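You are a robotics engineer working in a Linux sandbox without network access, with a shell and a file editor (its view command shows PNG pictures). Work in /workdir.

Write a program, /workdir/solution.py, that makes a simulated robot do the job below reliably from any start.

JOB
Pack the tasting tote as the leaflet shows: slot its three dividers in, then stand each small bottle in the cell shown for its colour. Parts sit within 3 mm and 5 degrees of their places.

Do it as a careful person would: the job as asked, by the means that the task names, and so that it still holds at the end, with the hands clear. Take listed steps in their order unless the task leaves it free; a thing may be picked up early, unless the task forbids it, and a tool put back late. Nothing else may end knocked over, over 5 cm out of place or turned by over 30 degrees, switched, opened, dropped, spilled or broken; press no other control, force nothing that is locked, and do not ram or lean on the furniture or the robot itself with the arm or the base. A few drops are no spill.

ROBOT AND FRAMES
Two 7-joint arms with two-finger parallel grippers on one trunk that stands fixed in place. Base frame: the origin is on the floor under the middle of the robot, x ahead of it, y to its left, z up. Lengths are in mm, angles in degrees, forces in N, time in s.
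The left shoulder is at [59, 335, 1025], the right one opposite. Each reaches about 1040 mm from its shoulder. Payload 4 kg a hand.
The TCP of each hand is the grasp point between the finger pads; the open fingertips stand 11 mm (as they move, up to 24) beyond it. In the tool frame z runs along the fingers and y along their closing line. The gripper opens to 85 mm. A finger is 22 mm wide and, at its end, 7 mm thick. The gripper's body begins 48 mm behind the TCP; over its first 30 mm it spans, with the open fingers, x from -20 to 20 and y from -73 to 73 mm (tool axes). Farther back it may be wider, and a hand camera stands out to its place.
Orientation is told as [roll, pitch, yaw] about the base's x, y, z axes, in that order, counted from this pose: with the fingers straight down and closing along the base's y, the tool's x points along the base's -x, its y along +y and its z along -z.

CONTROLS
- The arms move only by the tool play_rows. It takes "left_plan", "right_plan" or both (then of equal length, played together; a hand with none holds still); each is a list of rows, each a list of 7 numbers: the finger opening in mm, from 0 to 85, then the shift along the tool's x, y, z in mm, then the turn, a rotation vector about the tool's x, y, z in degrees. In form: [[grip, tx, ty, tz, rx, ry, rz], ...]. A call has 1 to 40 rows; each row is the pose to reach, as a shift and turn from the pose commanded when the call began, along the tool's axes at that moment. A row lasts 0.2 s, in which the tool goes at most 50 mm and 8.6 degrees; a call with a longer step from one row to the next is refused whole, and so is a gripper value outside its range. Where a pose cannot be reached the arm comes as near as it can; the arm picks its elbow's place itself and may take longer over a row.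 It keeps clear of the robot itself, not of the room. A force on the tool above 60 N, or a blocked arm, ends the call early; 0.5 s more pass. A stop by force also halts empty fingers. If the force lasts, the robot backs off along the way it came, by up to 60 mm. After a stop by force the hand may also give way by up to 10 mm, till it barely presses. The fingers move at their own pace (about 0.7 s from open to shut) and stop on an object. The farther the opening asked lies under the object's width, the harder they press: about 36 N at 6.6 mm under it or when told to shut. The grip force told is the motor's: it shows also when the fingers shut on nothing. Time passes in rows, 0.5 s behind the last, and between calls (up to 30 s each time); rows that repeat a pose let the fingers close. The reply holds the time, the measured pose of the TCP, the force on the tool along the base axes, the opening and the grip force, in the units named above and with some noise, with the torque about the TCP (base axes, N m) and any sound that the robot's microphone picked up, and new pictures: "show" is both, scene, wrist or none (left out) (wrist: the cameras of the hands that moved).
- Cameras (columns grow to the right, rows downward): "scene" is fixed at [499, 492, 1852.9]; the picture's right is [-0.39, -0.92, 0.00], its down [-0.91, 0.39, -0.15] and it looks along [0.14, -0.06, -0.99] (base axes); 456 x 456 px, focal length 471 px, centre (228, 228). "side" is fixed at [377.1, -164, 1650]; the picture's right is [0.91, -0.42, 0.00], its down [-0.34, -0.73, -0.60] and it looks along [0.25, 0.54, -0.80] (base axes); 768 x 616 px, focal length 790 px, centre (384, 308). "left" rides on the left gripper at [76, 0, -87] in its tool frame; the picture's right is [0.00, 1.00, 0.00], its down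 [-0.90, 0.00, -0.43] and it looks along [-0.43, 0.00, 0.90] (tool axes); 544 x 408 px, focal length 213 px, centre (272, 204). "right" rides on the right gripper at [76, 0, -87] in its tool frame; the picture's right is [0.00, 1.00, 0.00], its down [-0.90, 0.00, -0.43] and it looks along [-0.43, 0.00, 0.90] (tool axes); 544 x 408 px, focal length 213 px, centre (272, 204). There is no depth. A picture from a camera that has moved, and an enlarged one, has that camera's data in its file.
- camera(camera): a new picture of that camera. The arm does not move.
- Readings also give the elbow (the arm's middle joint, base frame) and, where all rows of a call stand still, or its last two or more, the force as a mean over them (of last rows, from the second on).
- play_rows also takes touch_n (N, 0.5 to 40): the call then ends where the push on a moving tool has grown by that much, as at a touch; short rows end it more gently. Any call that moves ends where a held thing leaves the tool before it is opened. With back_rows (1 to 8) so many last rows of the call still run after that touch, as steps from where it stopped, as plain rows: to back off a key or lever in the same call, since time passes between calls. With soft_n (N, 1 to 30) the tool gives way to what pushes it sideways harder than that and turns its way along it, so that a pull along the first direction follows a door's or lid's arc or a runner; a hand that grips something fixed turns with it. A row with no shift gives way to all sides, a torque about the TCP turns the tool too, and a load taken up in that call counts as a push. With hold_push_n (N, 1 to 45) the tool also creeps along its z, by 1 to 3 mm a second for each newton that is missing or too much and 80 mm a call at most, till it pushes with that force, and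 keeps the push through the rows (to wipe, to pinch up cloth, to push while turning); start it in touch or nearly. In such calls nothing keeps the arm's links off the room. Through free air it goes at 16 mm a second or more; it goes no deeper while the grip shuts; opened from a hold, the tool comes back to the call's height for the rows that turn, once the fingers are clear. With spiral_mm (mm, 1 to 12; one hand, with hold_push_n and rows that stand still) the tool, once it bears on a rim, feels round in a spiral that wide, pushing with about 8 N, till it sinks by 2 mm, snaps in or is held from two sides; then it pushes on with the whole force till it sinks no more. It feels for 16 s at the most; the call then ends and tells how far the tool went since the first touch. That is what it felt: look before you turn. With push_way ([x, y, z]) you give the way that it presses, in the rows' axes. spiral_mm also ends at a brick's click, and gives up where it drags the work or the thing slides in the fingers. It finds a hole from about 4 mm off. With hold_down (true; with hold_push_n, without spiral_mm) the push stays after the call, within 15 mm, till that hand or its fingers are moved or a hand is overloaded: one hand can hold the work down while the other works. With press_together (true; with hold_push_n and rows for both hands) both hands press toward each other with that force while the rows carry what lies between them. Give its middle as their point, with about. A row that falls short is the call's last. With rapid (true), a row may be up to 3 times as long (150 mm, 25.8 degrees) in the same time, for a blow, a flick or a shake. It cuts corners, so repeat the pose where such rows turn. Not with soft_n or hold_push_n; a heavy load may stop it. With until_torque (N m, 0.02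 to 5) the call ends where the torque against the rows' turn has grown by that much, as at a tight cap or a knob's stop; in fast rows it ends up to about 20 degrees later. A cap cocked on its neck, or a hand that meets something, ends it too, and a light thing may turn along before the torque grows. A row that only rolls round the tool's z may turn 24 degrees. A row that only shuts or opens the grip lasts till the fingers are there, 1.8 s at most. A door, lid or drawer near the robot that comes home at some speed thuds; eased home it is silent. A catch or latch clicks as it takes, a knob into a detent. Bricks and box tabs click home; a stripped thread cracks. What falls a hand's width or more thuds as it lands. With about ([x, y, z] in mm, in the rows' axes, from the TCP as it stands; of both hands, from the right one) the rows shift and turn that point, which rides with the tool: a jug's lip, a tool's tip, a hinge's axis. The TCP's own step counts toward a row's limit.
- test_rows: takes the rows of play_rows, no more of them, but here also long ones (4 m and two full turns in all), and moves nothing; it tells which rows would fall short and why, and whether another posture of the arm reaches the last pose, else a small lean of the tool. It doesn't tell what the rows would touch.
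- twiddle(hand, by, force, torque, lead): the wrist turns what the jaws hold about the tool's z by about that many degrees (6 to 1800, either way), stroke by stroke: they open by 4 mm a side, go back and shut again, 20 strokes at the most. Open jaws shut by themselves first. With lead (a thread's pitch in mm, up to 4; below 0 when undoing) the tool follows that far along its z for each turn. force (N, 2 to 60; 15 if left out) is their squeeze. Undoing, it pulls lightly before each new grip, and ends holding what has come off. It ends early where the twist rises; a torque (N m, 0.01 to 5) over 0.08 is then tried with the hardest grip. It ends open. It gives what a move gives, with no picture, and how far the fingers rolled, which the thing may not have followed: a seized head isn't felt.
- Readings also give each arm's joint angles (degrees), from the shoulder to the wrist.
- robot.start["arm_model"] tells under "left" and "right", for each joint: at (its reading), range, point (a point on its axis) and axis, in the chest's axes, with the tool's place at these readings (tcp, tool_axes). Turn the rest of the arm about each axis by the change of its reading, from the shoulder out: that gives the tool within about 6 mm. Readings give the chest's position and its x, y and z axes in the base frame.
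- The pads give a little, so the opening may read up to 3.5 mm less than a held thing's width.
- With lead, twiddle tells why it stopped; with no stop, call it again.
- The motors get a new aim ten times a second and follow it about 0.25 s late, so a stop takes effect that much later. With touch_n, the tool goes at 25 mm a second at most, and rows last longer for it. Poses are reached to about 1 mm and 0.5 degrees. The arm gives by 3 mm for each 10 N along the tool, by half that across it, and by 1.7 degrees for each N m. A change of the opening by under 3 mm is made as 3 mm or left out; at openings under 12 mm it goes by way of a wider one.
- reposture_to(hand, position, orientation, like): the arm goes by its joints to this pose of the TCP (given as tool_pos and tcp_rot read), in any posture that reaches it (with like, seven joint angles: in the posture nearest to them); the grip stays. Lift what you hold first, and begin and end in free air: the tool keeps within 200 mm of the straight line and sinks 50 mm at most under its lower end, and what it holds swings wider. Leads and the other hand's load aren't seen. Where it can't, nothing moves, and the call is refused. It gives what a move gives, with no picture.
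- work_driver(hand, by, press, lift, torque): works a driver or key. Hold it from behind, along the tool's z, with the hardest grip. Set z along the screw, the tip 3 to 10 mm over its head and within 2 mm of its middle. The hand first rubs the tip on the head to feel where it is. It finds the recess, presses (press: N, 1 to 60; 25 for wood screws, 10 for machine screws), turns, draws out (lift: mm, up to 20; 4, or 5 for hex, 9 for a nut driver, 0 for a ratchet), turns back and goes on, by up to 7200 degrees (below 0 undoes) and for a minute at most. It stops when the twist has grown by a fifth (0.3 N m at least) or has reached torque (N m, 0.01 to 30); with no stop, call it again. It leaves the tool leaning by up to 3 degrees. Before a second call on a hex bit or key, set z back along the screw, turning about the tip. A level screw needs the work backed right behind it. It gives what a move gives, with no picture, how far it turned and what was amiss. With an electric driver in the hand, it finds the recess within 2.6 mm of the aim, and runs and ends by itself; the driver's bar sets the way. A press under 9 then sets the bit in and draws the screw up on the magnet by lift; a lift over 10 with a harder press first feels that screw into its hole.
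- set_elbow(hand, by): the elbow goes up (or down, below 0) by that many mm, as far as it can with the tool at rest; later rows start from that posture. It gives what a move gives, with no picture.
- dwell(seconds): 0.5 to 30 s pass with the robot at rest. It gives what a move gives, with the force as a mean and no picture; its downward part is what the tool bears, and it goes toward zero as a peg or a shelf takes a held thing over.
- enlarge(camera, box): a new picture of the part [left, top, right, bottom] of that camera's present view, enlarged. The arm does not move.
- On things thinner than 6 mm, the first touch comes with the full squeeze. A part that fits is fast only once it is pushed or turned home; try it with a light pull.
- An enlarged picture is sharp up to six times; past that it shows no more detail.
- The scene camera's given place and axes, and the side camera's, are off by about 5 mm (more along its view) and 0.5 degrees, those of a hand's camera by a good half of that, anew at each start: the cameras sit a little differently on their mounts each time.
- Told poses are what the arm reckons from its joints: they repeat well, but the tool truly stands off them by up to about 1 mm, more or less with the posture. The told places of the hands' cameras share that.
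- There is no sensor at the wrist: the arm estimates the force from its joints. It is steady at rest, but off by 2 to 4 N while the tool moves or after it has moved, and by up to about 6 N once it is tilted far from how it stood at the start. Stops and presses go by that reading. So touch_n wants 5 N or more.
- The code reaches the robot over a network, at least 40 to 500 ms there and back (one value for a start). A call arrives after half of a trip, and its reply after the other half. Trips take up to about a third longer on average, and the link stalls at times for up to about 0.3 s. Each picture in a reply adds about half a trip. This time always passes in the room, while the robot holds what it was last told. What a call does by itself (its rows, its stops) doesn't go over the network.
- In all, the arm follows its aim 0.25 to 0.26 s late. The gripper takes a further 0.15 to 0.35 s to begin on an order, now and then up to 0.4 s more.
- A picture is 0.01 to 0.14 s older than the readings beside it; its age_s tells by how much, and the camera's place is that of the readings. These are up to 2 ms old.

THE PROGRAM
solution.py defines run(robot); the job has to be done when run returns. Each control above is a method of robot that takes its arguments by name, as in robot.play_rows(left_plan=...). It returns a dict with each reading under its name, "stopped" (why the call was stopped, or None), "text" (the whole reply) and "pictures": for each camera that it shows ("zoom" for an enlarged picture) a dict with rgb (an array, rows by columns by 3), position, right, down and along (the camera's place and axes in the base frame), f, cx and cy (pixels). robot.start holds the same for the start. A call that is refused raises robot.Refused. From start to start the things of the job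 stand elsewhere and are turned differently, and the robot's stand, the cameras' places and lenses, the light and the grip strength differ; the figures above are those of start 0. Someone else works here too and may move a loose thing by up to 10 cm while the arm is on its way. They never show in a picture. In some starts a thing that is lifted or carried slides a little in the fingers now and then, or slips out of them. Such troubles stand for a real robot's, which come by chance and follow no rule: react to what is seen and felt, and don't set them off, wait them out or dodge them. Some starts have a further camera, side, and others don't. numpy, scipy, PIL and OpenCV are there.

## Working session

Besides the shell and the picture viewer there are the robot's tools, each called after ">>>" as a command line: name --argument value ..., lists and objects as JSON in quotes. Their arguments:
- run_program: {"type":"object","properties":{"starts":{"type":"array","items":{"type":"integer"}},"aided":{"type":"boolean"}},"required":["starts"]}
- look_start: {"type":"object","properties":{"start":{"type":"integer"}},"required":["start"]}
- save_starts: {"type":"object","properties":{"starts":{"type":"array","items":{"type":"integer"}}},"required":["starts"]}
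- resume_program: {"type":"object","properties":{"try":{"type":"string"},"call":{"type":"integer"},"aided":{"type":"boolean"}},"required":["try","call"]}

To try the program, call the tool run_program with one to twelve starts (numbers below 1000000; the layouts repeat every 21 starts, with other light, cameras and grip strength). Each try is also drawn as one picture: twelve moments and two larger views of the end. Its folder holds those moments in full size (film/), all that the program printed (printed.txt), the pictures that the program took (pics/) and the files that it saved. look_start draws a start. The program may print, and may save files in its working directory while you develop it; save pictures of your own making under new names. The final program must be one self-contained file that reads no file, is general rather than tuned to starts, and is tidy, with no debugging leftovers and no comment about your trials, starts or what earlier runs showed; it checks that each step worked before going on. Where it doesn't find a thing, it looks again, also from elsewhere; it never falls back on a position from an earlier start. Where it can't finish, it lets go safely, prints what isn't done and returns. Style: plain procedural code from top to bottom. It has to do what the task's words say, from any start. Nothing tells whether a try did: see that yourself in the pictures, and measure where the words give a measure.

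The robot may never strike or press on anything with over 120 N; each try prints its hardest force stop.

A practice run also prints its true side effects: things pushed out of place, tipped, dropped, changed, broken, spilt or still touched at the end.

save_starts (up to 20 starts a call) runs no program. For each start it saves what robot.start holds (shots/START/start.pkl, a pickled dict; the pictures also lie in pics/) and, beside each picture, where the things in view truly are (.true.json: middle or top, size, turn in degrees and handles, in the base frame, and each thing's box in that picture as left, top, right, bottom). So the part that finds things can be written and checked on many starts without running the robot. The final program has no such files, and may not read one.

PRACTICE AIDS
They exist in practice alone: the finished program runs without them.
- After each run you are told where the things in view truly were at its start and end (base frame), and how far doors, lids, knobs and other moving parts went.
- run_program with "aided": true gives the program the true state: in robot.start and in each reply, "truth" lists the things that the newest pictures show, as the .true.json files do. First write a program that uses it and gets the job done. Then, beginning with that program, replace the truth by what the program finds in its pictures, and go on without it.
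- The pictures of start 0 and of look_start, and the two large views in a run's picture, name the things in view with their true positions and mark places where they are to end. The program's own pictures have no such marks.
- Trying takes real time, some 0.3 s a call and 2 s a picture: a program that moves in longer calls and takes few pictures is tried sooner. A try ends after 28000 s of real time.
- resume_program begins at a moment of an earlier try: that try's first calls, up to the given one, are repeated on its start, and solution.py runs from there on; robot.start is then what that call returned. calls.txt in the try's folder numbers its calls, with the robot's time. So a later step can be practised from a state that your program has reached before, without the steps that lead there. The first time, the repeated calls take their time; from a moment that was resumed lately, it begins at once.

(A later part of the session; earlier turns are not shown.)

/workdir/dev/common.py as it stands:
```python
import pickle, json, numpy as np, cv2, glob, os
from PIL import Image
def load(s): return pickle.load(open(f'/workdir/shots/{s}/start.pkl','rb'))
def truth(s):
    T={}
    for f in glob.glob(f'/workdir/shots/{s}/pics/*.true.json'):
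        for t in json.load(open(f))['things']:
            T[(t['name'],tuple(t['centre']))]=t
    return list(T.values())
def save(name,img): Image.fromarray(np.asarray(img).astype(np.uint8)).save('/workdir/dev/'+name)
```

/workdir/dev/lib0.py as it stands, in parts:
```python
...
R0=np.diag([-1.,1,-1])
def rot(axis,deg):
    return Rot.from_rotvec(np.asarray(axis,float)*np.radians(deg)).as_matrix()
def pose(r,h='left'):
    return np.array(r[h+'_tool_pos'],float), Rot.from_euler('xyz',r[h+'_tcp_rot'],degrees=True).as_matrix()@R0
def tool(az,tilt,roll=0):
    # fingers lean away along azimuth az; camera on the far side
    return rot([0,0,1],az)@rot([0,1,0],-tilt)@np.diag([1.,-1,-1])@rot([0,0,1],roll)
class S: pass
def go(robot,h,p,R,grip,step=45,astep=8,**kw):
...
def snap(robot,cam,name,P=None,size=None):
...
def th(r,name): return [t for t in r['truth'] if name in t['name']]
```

```bash
cd /workdir/dev; python3 - <<'E'
s=open('lib0.py').read()
s=s.replace("    S.r=r\n    cv2","    if 'left_tool_pos' in r: S.r=r\n    r={**S.r,**r}\n    cv2")
open('lib0.py','w').write(s)
E
cat lib0.py e1.py > ../solution.py
```

```text
(no output)
```

>>> run_program --starts '[0]' --aided true

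```text
start 0: the program ran to its end; ended at 32 s after 28 calls; force stops 0; side effects: none; picture: runs/005_start0/film.png
truly, at the start (base frame, mm): tasting tote middle [737.0, 382.0, 784.0], turned -89.0 degrees; short divider middle [626.0, 641.0, 798.0], turned -33.0 degrees; short divider middle [602.0, 603.0, 798.0], turned -33.0 degrees; long divider middle [650.0, 679.0, 809.0], turned -33.0 degrees; small elderberry bottle middle [591.0, 373.0, 832.0], turned 7.0 degrees; small gooseberry bottle middle [679.0, 97.0, 832.0], turned -126.0 degrees; small raspberry bottle middle [747.0, 218.0, 832.0], turned -26.0 degrees; small dandelion bottle middle [593.0, 68.0, 832.0], turned 148.0 degrees; small blueberry bottle middle [548.0, 292.0, 832.0], turned 154.0 degrees; small rosehip bottle middle [564.0, 157.0, 832.0], turned 18.0 degrees; divider stand middle [625.0, 640.0, 754.0], turned -123.0 degrees
truly, at the end (base frame, mm): tasting tote middle [737.0, 382.0, 784.0], turned -89.0 degrees; short divider middle [626.0, 641.0, 798.0], turned -33.0 degrees; short divider middle [602.0, 603.0, 798.0], turned -33.0 degrees; long divider middle [650.0, 679.0, 809.0], turned -33.0 degrees; small elderberry bottle middle [591.0, 373.0, 832.0], turned 7.0 degrees; small gooseberry bottle middle [679.0, 97.0, 832.0], turned -126.0 degrees; small raspberry bottle middle [747.0, 218.0, 832.0], turned -26.0 degrees; small dandelion bottle middle [593.0, 68.0, 832.0], turned 148.0 degrees; small blueberry bottle middle [548.0, 292.0, 832.0], turned 154.0 degrees; small rosehip bottle middle [564.0, 157.0, 832.0], turned 18.0 degrees; divider stand middle [625.0, 640.0, 754.0], turned -123.0 degrees
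go right [ 380 -450 1100] err [-0.2 -0.2  0.1] [0.1 0.  0. ] None [-76.9, 40.8, -107.6, 90.9, 39.2, 100.6, 152.8] F [-1.5, -0.4, 0.1] w 85.2 5.5
go left [ 450  450 1080] err [ 0.4  0.4 -0.3] [ 0.2 -0.1 -0.1] None [-8.7, 13.1, 11.1, 85.3, -2.4, 81.7, -70.1] F [-0.7, 1.1, 0.1] w 85.2 8.7
go left [ 560  400 1100] err [0.2 0.2 0.2] [-0.27 -0.1  -0.03] None [-13.4, 9.3, -2.7, 91.7, -5.4, 54.6, 13.0] F [-0.6, 1.6, -0.4] w 85.2 11.8
go left [717. 382. 978.] err [-0.8  0.4 -1.1] [-0.09  0.2   0.06] None [-6.8, 34.2, -1.7, 77.3, -2.1, 43.8, 6.7] F [0.4, 0.2, -0.1] w 85.2 13.9
go left [707. 382. 888.] err [0.6 0.  1.1] [0.1  0.1  0.23] None [-5.6, 43.5, -0.5, 73.3, -1.2, 48.3, 5.7] F [0.0, 1.0, 0.0] w 85.2 15.3
go left [707. 382. 978.] err [-1.   0.6 -0.2] [ 0.27 -0.2  -0.27] None [-7.1, 32.7, -1.9, 80.1, -2.0, 42.2, 7.2] F [0.0, 1.2, 0.8] w 85.2 17.1
go left [677. 382. 978.] err [ 0.4 -0.8 -0.1] [-0.27  0.24  0.02] None [-17.1, 36.8, -21.2, 71.7, 13.9, 59.1, 75.7] F [-0.3, 1.1, 0.4] w 85.2 20.0
go left [677. 382. 978.] err [0.4 0.5 0.3] [-0.06  0.09  0.07] None [3.8, 35.1, 17.3, 73.0, -14.3, 58.9, -65.1] F [-0.7, 1.1, 0.3] w 85.2 25.1
go left [ 625.  640. 1004.] err [-1.4  0.4 -0.3] [ 0.01 -0.32  0.18] None [-27.7, 41.0, 4.7, 55.2, -5.3, 73.9, 11.8] F [-0.1, 1.4, 0.7] w 85.2 27.7
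go left [625. 640. 914.] err [ 0.3 -0.1  0.5] [-0.    0.36 -0.13] None [-37.3, 49.8, -10.0, 55.2, -1.2, 71.3, 64.5] F [-0.9, 1.1, 0.6] w 19.6 29.9
go left [625. 640. 914.] err [ 0.4  0.1 -0.6] [-0.19 -0.11 -0.12] None [-37.6, 49.7, -10.2, 55.8, -1.5, 70.6, 64.7] F [-0.6, 1.0, 1.1] w 0.0 31.3
time: 31.3
left_tool_pos: [625.4, 640.1, 913.4]
left_tcp_rot: [0.1, 10.2, 146.9]
left_contact_force: [-0.6, 1.0, 1.1]
left_moment: [-0.04, -0.15, 0.14]
left_grip_width: 0.0
left_grip_force: 28.5
left_joint angles: [-37.6, 49.7, -10.2, 55.8, -1.5, 70.6, 64.7]
left_elbow: [309.8, 530.0, 1298.0]
right_tool_pos: [380.0, -450.1, 1100.0]
right_tcp_rot: [0.0, 0.0, 0.0]
right_contact_force: [0.7, -0.2, 1.4]
right_moment: [-0.08, 0.25, 0.0]
right_grip_width: 85.2
right_grip_force: 0.0
right_joint angles: [-76.8, 40.8, -107.5, 90.9, 39.3, 100.6, 152.8]
right_elbow: [108.0, -596.0, 1347.0]
left joints allow a turn about the tool's z of: [130.0, -260.0]
chest position: [0.0, 0.1, 1024.6]
chest axes: [[1.0, 0.0, 0.0], [0.0, 1.0, 0.0], [0.0, 0.0, 1.0]]
```

```bash
cd /workdir/dev; cat >> common.py <<'E'
def mont(files,name,cols=3,scale=1.0):
    ims=[cv2.imread(f)[...,::-1] if isinstance(f,str) else f for f in files]
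    h=max(i.shape[0] for i in ims); w=max(i.shape[1] for i in ims)
    out=[]
    for f,i in zip(files,ims):
        o=np.zeros((h,w,3),np.uint8); o[:i.shape[0],:i.shape[1]]=i
        if scale!=1: o=cv2.resize(o,None,fx=scale,fy=scale,interpolation=cv2.INTER_AREA if scale<1 else cv2.INTER_CUBIC)
        if isinstance(f,str): cv2.putText(o,os.path.basename(f)[:-4],(5,18),0,0.6,(255,0,255),1)
        out.append(o)
    while len(out)%cols: out.append(np.zeros_like(out[0]))
    save(name,np.vstack([np.hstack(out[i:i+cols]) for i in range(0,len(out),cols)]))
E
python3 -c "
from common import *
d='/workdir/runs/005_start0/'
mont([d+n+'.png' for n in 'a0 a1 a1z a2 a2g a2h a2i a3z a4z a5 a5z a6'.split()],'m.png')
mont([d+n+'.png' for n in 'grip0 grip1 grip2'.split()],'m2.png',3,0.7)
"
```

```text
(no output)
```

View /workdir/dev/m.png

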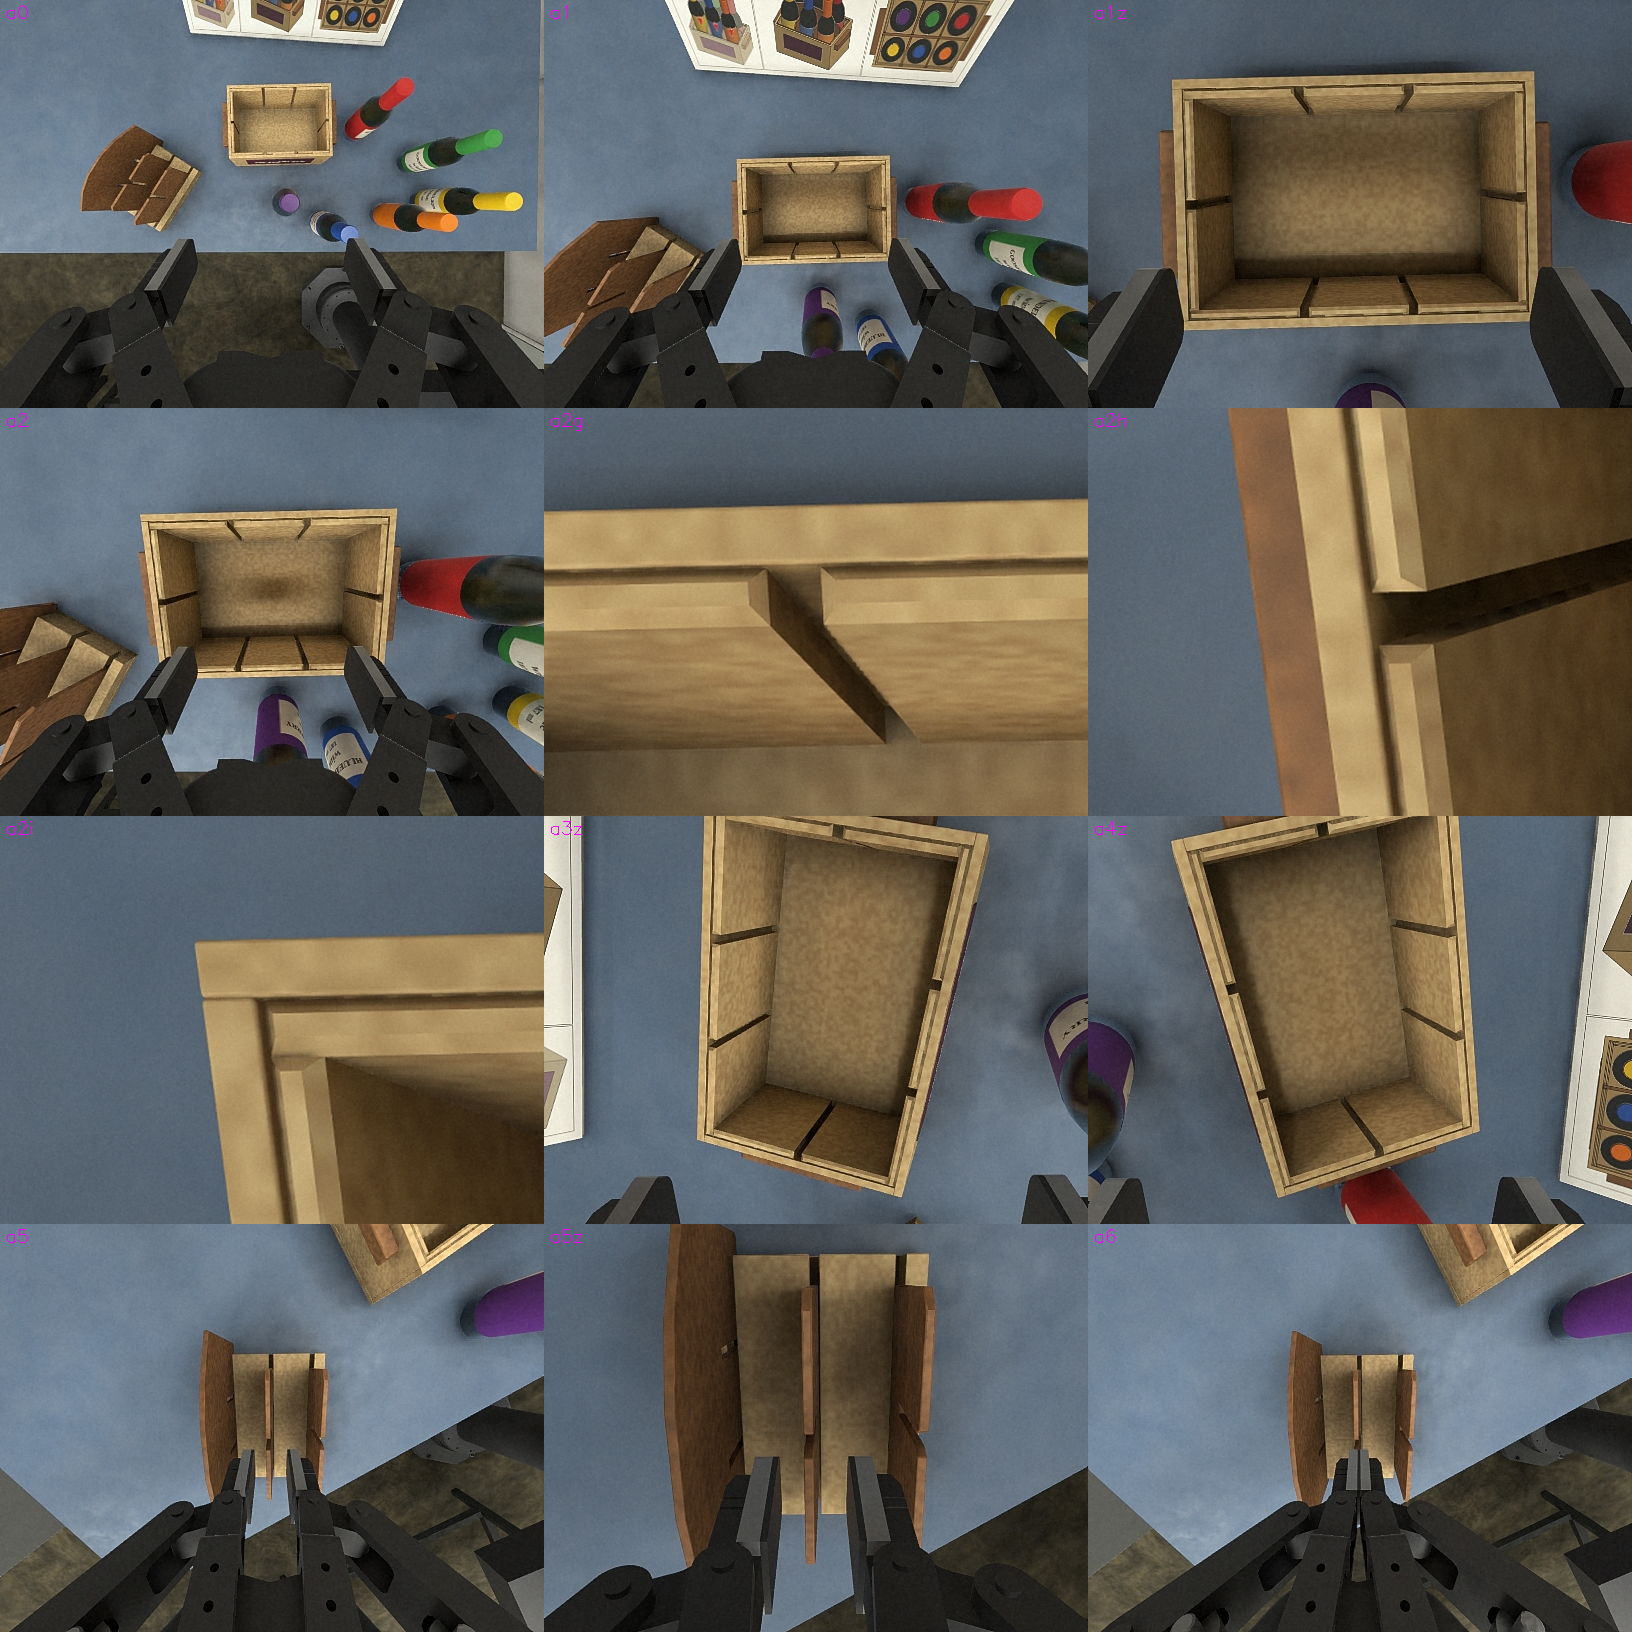

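View /workdir/dev/m2.png

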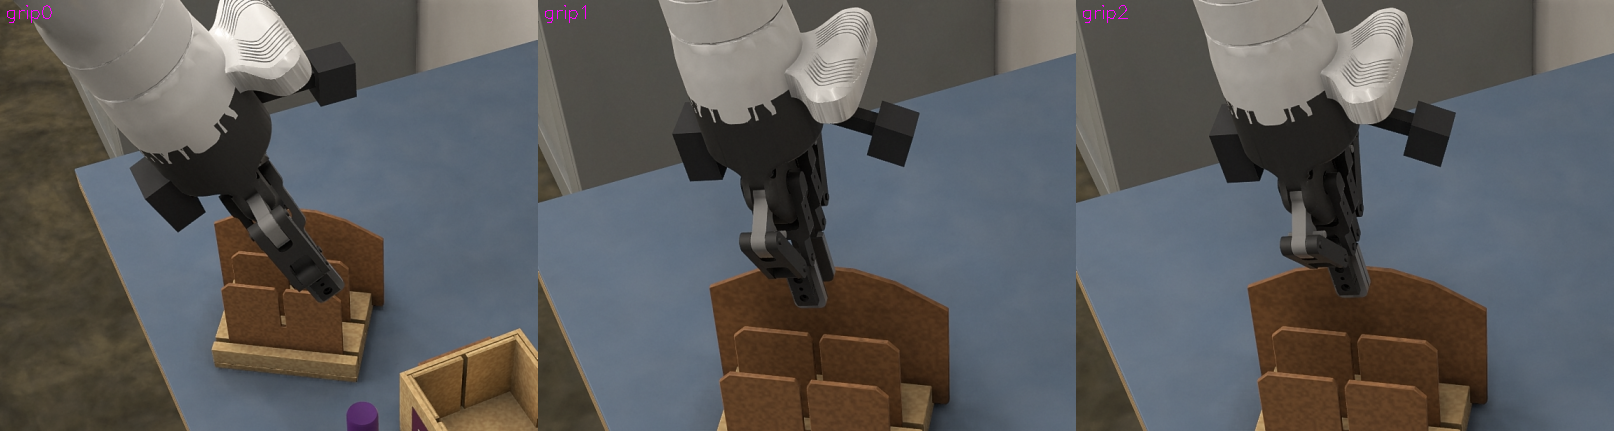

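```bash
cd /workdir/dev; cat > meas1.py <<'E'
from common import *
from scipy.spatial.transform import Rotation as Rot
from scipy.optimize import least_squares
from scipy.ndimage import map_coordinates, gaussian_filter1d
L={l['name']:l for l in pickle.load(open('/workdir/runs/005_start0/log.pkl','rb'))}
def camR(p): return np.array([p['right'],p['down'],p['along']])
def proj(p,P,x=np.zeros(6)):
    q=(P-p['position']-x[:3])@(Rot.from_rotvec(x[3:]/57.3).as_matrix()@camR(p).T)
    return q[...,:2]/q[...,2:]*p['f']+[p['cx'],p['cy']]
a=np.radians(-89); Rt=np.array([[np.cos(a),-np.sin(a),0],[np.sin(a),np.cos(a),0],[0,0,1]]); c=np.array([737,382,740.])
def rect(p,x,plane,z,s=8,ext=(110,75)):
    u=np.arange(-ext[0]*s,ext[0]*s)/s+.5/s; v=-(np.arange(-ext[1]*s,ext[1]*s)/s+.5/s)
    P=np.stack(np.broadcast_arrays(u[None],v[:,None],z),-1)@Rt.T+c
    uv=proj(p,P,x)-.5
    return cv2.remap(p['rgb'],uv[...,0].astype('f4'),uv[...,1].astype('f4'),cv2.INTER_CUBIC)
if __name__=='__main__':
    p=L['a1z']['pic']
    im=rect(p,np.zeros(6),0,88)
    save('m.png',im)
    g=im.astype(float)
    def edges(prof,ext):
        d=gaussian_filter1d(prof,2,axis=0,order=1); m=np.linalg.norm(d,axis=1)
        return [(round((i+.5)/8-ext,2),round(m[i]*np.sign(d[i,0]),1)) for i in range(1,len(m)-1) if m[i]>m[i-1] and m[i]>=m[i+1] and m[i]>1.5]
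    for r in (400,800): print([(float(a),float(b)) for a,b in edges(g[r-30:r+30].mean(0),110)])
    for r in (400,880,1360): print([(float(a),float(b)) for a,b in edges(g[:,r-30:r+30].mean(1),75)])
E
python3 meas1.py
```

```text
[(-100.06, 5.9), (-93.56, -2.8), (-92.81, 20.3), (-91.81, -1.8), (-88.81, 1.7), (-87.94, -29.3), (-87.19, 22.9), (-86.31, 12.5), (-85.56, -2.1), (-84.31, -11.7), (-83.31, 4.8), (-82.31, -17.4), (-81.44, 2.8), (-80.69, -2.5), (-80.06, 2.2), (-71.81, -1.8), (-68.44, -1.5), (-67.06, -1.7), (-65.31, -2.3), (-63.44, -2.3), (-62.44, 2.0), (-6.44, -1.5), (62.06, -1.6), (63.81, 2.9), (68.31, 1.8), (70.06, 1.6), (73.06, 3.2), (75.56, 2.1), (76.56, 2.1), (78.69, -2.0), (82.81, 14.4), (83.56, -2.1), (84.81, 1.5), (85.81, 1.6), (86.94, -22.6), (88.31, 23.4), (89.19, -4.4), (92.06, 2.7), (93.06, -25.5), (93.94, 3.8), (99.81, -3.9), (100.81, -3.6)]
[(-99.56, 5.2), (-93.06, -3.2), (-92.19, 22.1), (-91.19, -2.5), (-88.31, 5.2), (-87.44, -30.2), (-86.56, 22.7), (-85.56, 9.3), (-83.69, -11.1), (-82.69, 1.8), (-81.69, -13.8), (-77.31, -2.0), (-76.31, 2.0), (-71.19, -2.2), (-63.56, -1.9), (-62.69, 2.7), (64.06, -1.6), (67.56, 2.2), (72.19, 1.5), (78.94, 2.6), (82.19, -1.6), (83.19, 11.4), (84.06, -1.9), (85.06, 2.2), (86.19, 3.7), (86.94, -17.1), (87.81, -14.2), (88.56, 30.4), (89.44, -2.3), (92.44, 3.5), (93.44, -20.4), (94.31, 2.1), (99.06, 1.5), (100.19, -7.2), (100.94, 8.4)]
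[(-66.56, -4.5), (-65.69, 29.2), (-64.94, -4.3), (-61.69, 4.1), (-60.69, -29.0), (-59.56, 32.5), (-58.56, -3.0), (-56.44, 1.9), (-55.56, -14.7), (-54.56, 3.3), (-53.94, -3.7), (-52.69, -2.6), (-51.56, -3.0), (-50.31, -3.7), (-49.31, -2.8), (-47.31, -2.7), (-46.19, -2.8), (26.81, -2.4), (37.56, 4.3), (40.69, 2.3), (45.31, 2.2), (52.31, -2.8), (53.06, 18.0), (53.81, -3.6), (54.94, 15.3), (55.81, -1.9), (57.06, -24.8), (58.69, 33.6), (59.44, -4.3), (62.56, 5.5), (63.31, -23.2), (64.06, 4.6)]
[(-71.56, -4.1), (-67.19, -4.7), (-66.44, 29.5), (-65.31, -1.6), (-62.19, 4.5), (-61.31, -30.3), (-60.06, 27.9), (-59.06, -4.5), (-56.94, 1.6), (-56.19, -11.1), (-55.31, 2.2), (-54.44, -1.6), (-53.69, 1.9), (-53.06, -2.1), (-49.06, -5.4), (-46.81, 1.6), (22.81, -1.9), (23.81, -2.2), (25.06, -2.4), (26.06, -6.5), (27.69, -2.0), (28.56, -2.1), (36.06, -1.9), (37.06, 6.4), (39.81, 3.3), (41.06, 3.0), (45.56, 2.5), (46.19, -1.9), (46.94, 1.9), (51.56, -2.2), (52.31, 14.6), (53.19, -2.9), (54.31, 16.1), (56.44, -26.2), (58.06, 29.6), (58.81, -5.8), (60.69, 1.5), (61.94, 7.2), (62.69, -28.6), (63.44, 4.7)]
[(-72.31, -1.5), (-67.81, -4.1), (-66.81, 26.3), (-65.94, -4.7), (-62.81, 8.7), (-62.06, -35.9), (-60.56, 31.4), (-59.81, -6.1), (-58.56, 2.1), (-56.94, -11.9), (-55.94, -1.9), (-54.81, -2.0), (-52.44, -3.0), (-50.81, -3.6), (-49.06, -2.9), (-48.44, -2.3), (26.81, -1.6), (36.69, 5.6), (38.31, 2.0), (39.81, 1.6), (40.69, 1.9), (42.19, 2.1), (45.44, 2.0), (50.69, -3.0), (51.69, 15.8), (52.56, -2.8), (53.69, 11.6), (54.94, 1.7), (55.81, -30.7), (57.44, 36.0), (58.19, -6.4), (61.31, 6.3), (62.06, -28.3), (62.81, 5.3)]
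```

View /workdir/dev/m.png

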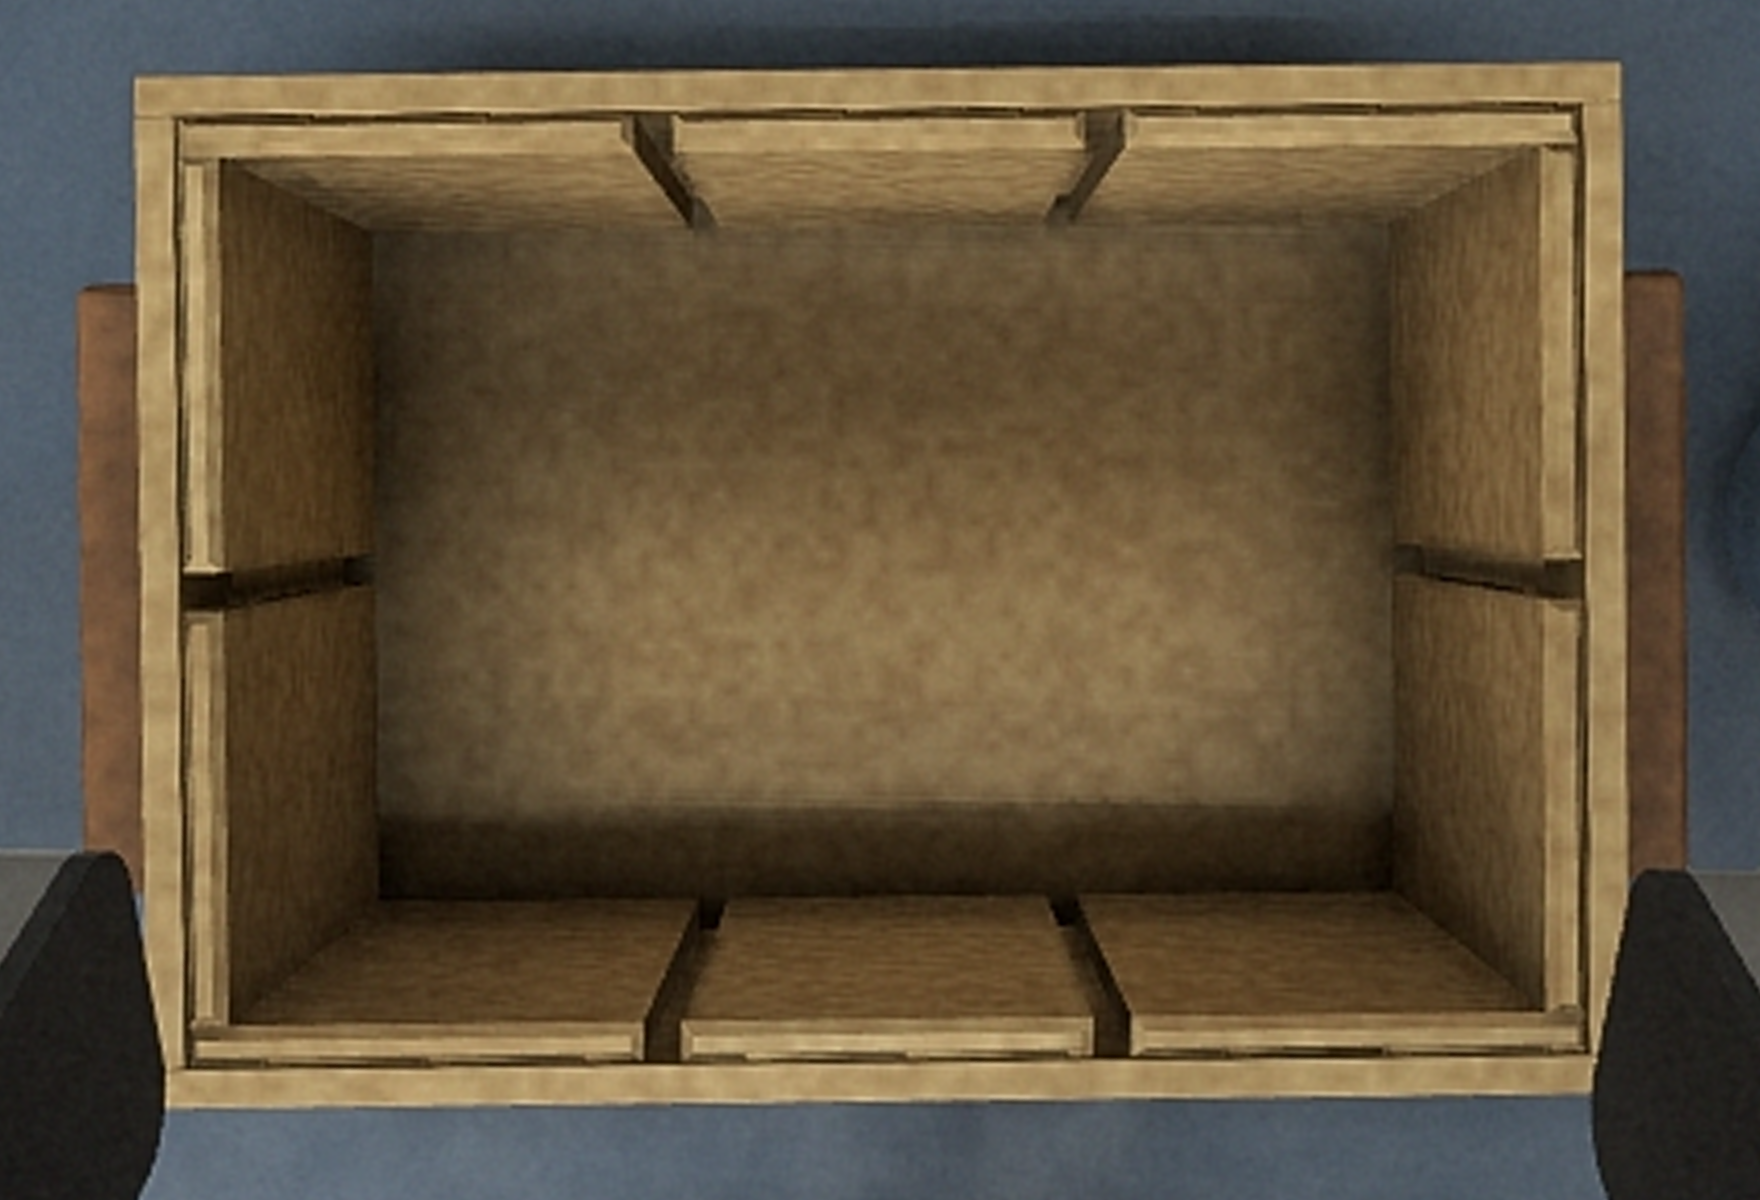

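```bash
cd /workdir/dev; cat > e2.py <<'E'
SH=np.array([59,335,1025.])
def reach(p,R): return np.linalg.norm(np.asarray(p)-309.4*R[:,2]-SH)
def tr(robot):
    S.r=robot.camera(camera='scene')|{} if False else S.r
def show(name,lab=''):
    print('   T',lab,[(t['centre'],t['yaw'],t['tilt']) for t in th(S.r,name)])
def run(robot):
    S.r=robot.start
    T=th(S.r,'tote')[0]
    go(robot,'right',[380,-300,1150],rot([0,0,1],100)@R0,85)
    go(robot,'right',[470,-20,1090],tool(70,70),85)
    go(robot,'left',[450,450,1080],rot([0,0,1],-90)@R0,85)
    go(robot,'left',[560,400,1100],tool(0,25),85)
    ST=np.array([560,230,1080.])
    go(robot,'left',ST,tool(-20,0),45)
    snap(robot,'right','g0');snap(robot,'right','g1',ST+[0,0,60],300)
    go(robot,'left',ST,tool(70,0),45)
    snap(robot,'right','g2',ST+[0,0,60],300)
    snap(robot,'scene','s')
    ds=sorted(th(S.r,'short'),key=lambda t:t['centre'][1])+th(S.r,'long')
    for k,d in enumerate(ds):
        c=np.array(d['centre']); H=d['size'][2]; yaw=d['yaw']
        n=np.array([-np.sin(np.radians(yaw)),np.cos(np.radians(yaw)),0])
        tilt=10
        top=c+[0,0,H/2-3]+n*1.5
        R=tool(yaw,tilt)
        go(robot,'left',top+[0,0,150],R,20)
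        go(robot,'left',top+[0,0,40],R,20)
        snap(robot,'left',f'p{k}a')
        go(robot,'left',top,R,20,touch_n=10)
        go(robot,'left',top,R,0)
        go(robot,'left',top,R,0); print(S.r['left_grip_force']); show(d['name'],'grasped')
        snap(robot,'left',f'p{k}b')
        go(robot,'left',top+[0,0,40],R,0,step=15); show(d['name'],'lifted')
        go(robot,'left',top+[0,0,230],R,0); show(d['name'],'lifted')
        go(robot,'left',ST,tool(-20,tilt),0); show(d['name'],'station')
        snap(robot,'right',f'p{k}c',ST-[0,0,45],230)
        T=th(S.r,'tote')[0]; a=T['yaw']
        u=np.array([np.cos(np.radians(a)),np.sin(np.radians(a)),0]); v=np.array([-u[1],u[0],0])
        tc=np.array(T['centre'])+0.5*v; tc[2]=745
        if k<2: pos=tc+u*28.5*(1-2*k); az=a+90
        else: pos=tc; az=a
        az=(az+90)%180-90
        R=tool(az,tilt); seat=pos+[0,0,H-3]
        print('reach',reach(seat+[0,0,110],R))
        go(robot,'left',seat+[0,0,180],R,0)
        go(robot,'left',seat+[0,0,110 if k==2 else 92],R,0); show(d['name'],'hover')
        snap(robot,'left',f'p{k}d'); snap(robot,'side',f'p{k}e',seat+[0,0,30],260)
        r=go(robot,'left',seat+[0,0,-4],R,0,step=5,touch_n=8); print(r['text'][-300:] if r['stopped'] else '')
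        show(d['name'],'in'); show('tote')
        snap(robot,'side',f'p{k}f',seat+[0,0,-20],260)
        p,_=pose(S.r)
        go(robot,'left',p,R,20);go(robot,'left',p,R,20)
        go(robot,'left',p+[0,0,150],R,20)
        show(d['name'],'left'); show('tote')
    b=th(S.r,'rasp')[0]
    snap(robot,'right','b0',b['centre'],280)
    b=th(S.r,'rosehip')[0]
    snap(robot,'side','b1',b['centre'],220)
E
cat lib0.py e2.py > ../solution.py
```

```text
(no output)
```

>>> run_program --starts '[0]' --aided true

```text
start 0: the program ran to its end; ended at 102 s after 72 calls; force stops 0; side effects: none; picture: runs/006_start0/film.png
truly, at the start (base frame, mm): tasting tote middle [737.0, 382.0, 784.0], turned -89.0 degrees; short divider middle [626.0, 641.0, 798.0], turned -33.0 degrees; short divider middle [602.0, 603.0, 798.0], turned -33.0 degrees; long divider middle [650.0, 679.0, 809.0], turned -33.0 degrees; small elderberry bottle middle [591.0, 373.0, 832.0], turned 7.0 degrees; small gooseberry bottle middle [679.0, 97.0, 832.0], turned -126.0 degrees; small raspberry bottle middle [747.0, 218.0, 832.0], turned -26.0 degrees; small dandelion bottle middle [593.0, 68.0, 832.0], turned 148.0 degrees; small blueberry bottle middle [548.0, 292.0, 832.0], turned 154.0 degrees; small rosehip bottle middle [564.0, 157.0, 832.0], turned 18.0 degrees; divider stand middle [625.0, 640.0, 754.0], turned -123.0 degrees
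truly, at the end (base frame, mm): tasting tote middle [738.0, 382.0, 784.0], turned -89.0 degrees; short divider middle [738.0, 410.0, 798.0], turned 1.0 degrees; short divider middle [739.0, 353.0, 798.0], turned 1.0 degrees; long divider middle [739.0, 381.0, 809.0], turned -89.0 degrees; small elderberry bottle middle [591.0, 373.0, 832.0], turned 7.0 degrees; small gooseberry bottle middle [679.0, 97.0, 832.0], turned -126.0 degrees; small raspberry bottle middle [747.0, 218.0, 832.0], turned -26.0 degrees; small dandelion bottle middle [593.0, 68.0, 832.0], turned 148.0 degrees; small blueberry bottle middle [548.0, 292.0, 832.0], turned 154.0 degrees; small rosehip bottle middle [564.0, 157.0, 832.0], turned 18.0 degrees; leaflet middle [1041.0, 356.0, 873.0], turned -94.0 degrees; divider stand middle [627.0, 643.0, 754.0], turned -123.0 degrees
.05 -0.08 -0.2 ] None [-40.0, 59.6, -15.4, 44.3, 4.3, 72.8, 64.6] F [-1.4, 1.3, 0.7] w 4.0 79.9
go left [650.8 680.3 867. ] err [ 0.7 -0.2  0.5] [ 0.03 -0.14  0.32] None [-39.9, 59.6, -15.2, 44.4, 4.2, 72.7, 64.1] F [-1.1, 1.2, 1.9] w 4.0 80.9
31.9
   T grasped [([653.0, 680.0, 809.0], -33.0, 0)]
go left [650.8 680.3 907. ] err [-0.2 -0.2 -1.1] [-0.08  0.05 -0.22] None [-39.5, 58.2, -15.3, 40.0, 4.0, 78.6, 64.3] F [-0.9, 0.5, -0.1] w 4.0 82.4
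   T lifted [([652.0, 680.0, 848.0], -33.0, 0)]
go left [ 650.8  680.3 1097. ] err [ -0.9  -0.8 -58.9] [ 0.03 -0.14 -0.08] None [-35.1, 64.0, -13.9, 1.4, 3.8, 110.4, 64.0] F [-0.6, 1.3, -0.1] w 4.0 84.4
   T lifted [([651.0, 679.0, 980.0], -33.0, 0)]
go left [ 560.  230. 1080.] err [ 0.2 -0.8 -0.9] [ 0.09 -0.03 -0.08] None [-0.4, 21.1, -16.1, 76.1, 5.0, 73.6, 4.8] F [-0.8, 1.3, 0.1] w 4.0 88.0
   T station [([561.0, 228.0, 1020.0], -20.0, 0)]
reach 730.4793307868588
go left [ 737.5  382.  1044. ] err [-18.4 -14.4   3. ] [0.29 0.12 7.08] None [-8.1, 63.3, -22.7, 1.7, 11.7, 114.7, 84.8] F [-1.1, 1.9, 0.2] w 4.0 90.9
go left [737.5 382.  974. ] err [ 0.5 -0.6  0.3] [-0.2   0.1  -0.12] None [-11.0, 65.9, -25.1, 10.7, 13.0, 105.1, 92.8] F [-1.1, 2.0, -0.6] w 4.0 92.1
   T hover [([739.0, 381.0, 916.0], -89.0, 0)]
go left [737.5 382.  860. ] err [-0.1 -0.   7.5] [-0.3  -0.2  -0.06] stopped in row 24 (left hand): the force on the tool changed by as much as was asked; the commanded pose now lies on the row's line, as far along as the tool got [-15.6, 64.5, -25.4, 35.6, 12.6, 82.8, 91.4] F [-1.3, 1.9, 1.8] w 4.0 97.9
n about the tool's z of: [90.0, -280.0]
chest position: [0.0, 0.1, 1024.6]
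chest axes: [[1.0, 0.0, 0.0], [0.0, 1.0, 0.0], [0.0, 0.0, 1.0]]
stopped in row 24 (left hand): the force on the tool changed by as much as was asked; the commanded pose now lies on the row's line, as far along as the tool got
   T in [([738.0, 381.0, 809.0], -89.0, 0)]
   T  [([738.0, 382.0, 784.0], -89.0, 0)]
go left [737.4 382.  867.5] err [0. 0. 0.] [-0.3  -0.2  -0.06] None [-15.6, 64.5, -25.4, 35.5, 12.6, 82.8, 91.4] F [-1.1, 1.9, 1.4] w 20.0 99.5
go left [737.4 382.  867.5] err [ 0.1 -0.1  0. ] [ 0.4   0.01 -0.  ] None [-15.1, 64.6, -25.0, 35.0, 12.9, 83.3, 91.1] F [-0.8, 1.8, 0.0] w 20.0 100.5
go left [ 737.4  382.  1017.5] err [ -0.3   0.1 -26.7] [ 0.1  -0.1   0.12] None [-9.1, 68.3, -23.4, 1.3, 12.7, 111.4, 93.7] F [-1.4, 1.8, -0.2] w 20.0 102.2
   T left [([739.0, 381.0, 809.0], -89.0, 0)]
   T  [([738.0, 382.0, 784.0], -89.0, 0)]
```

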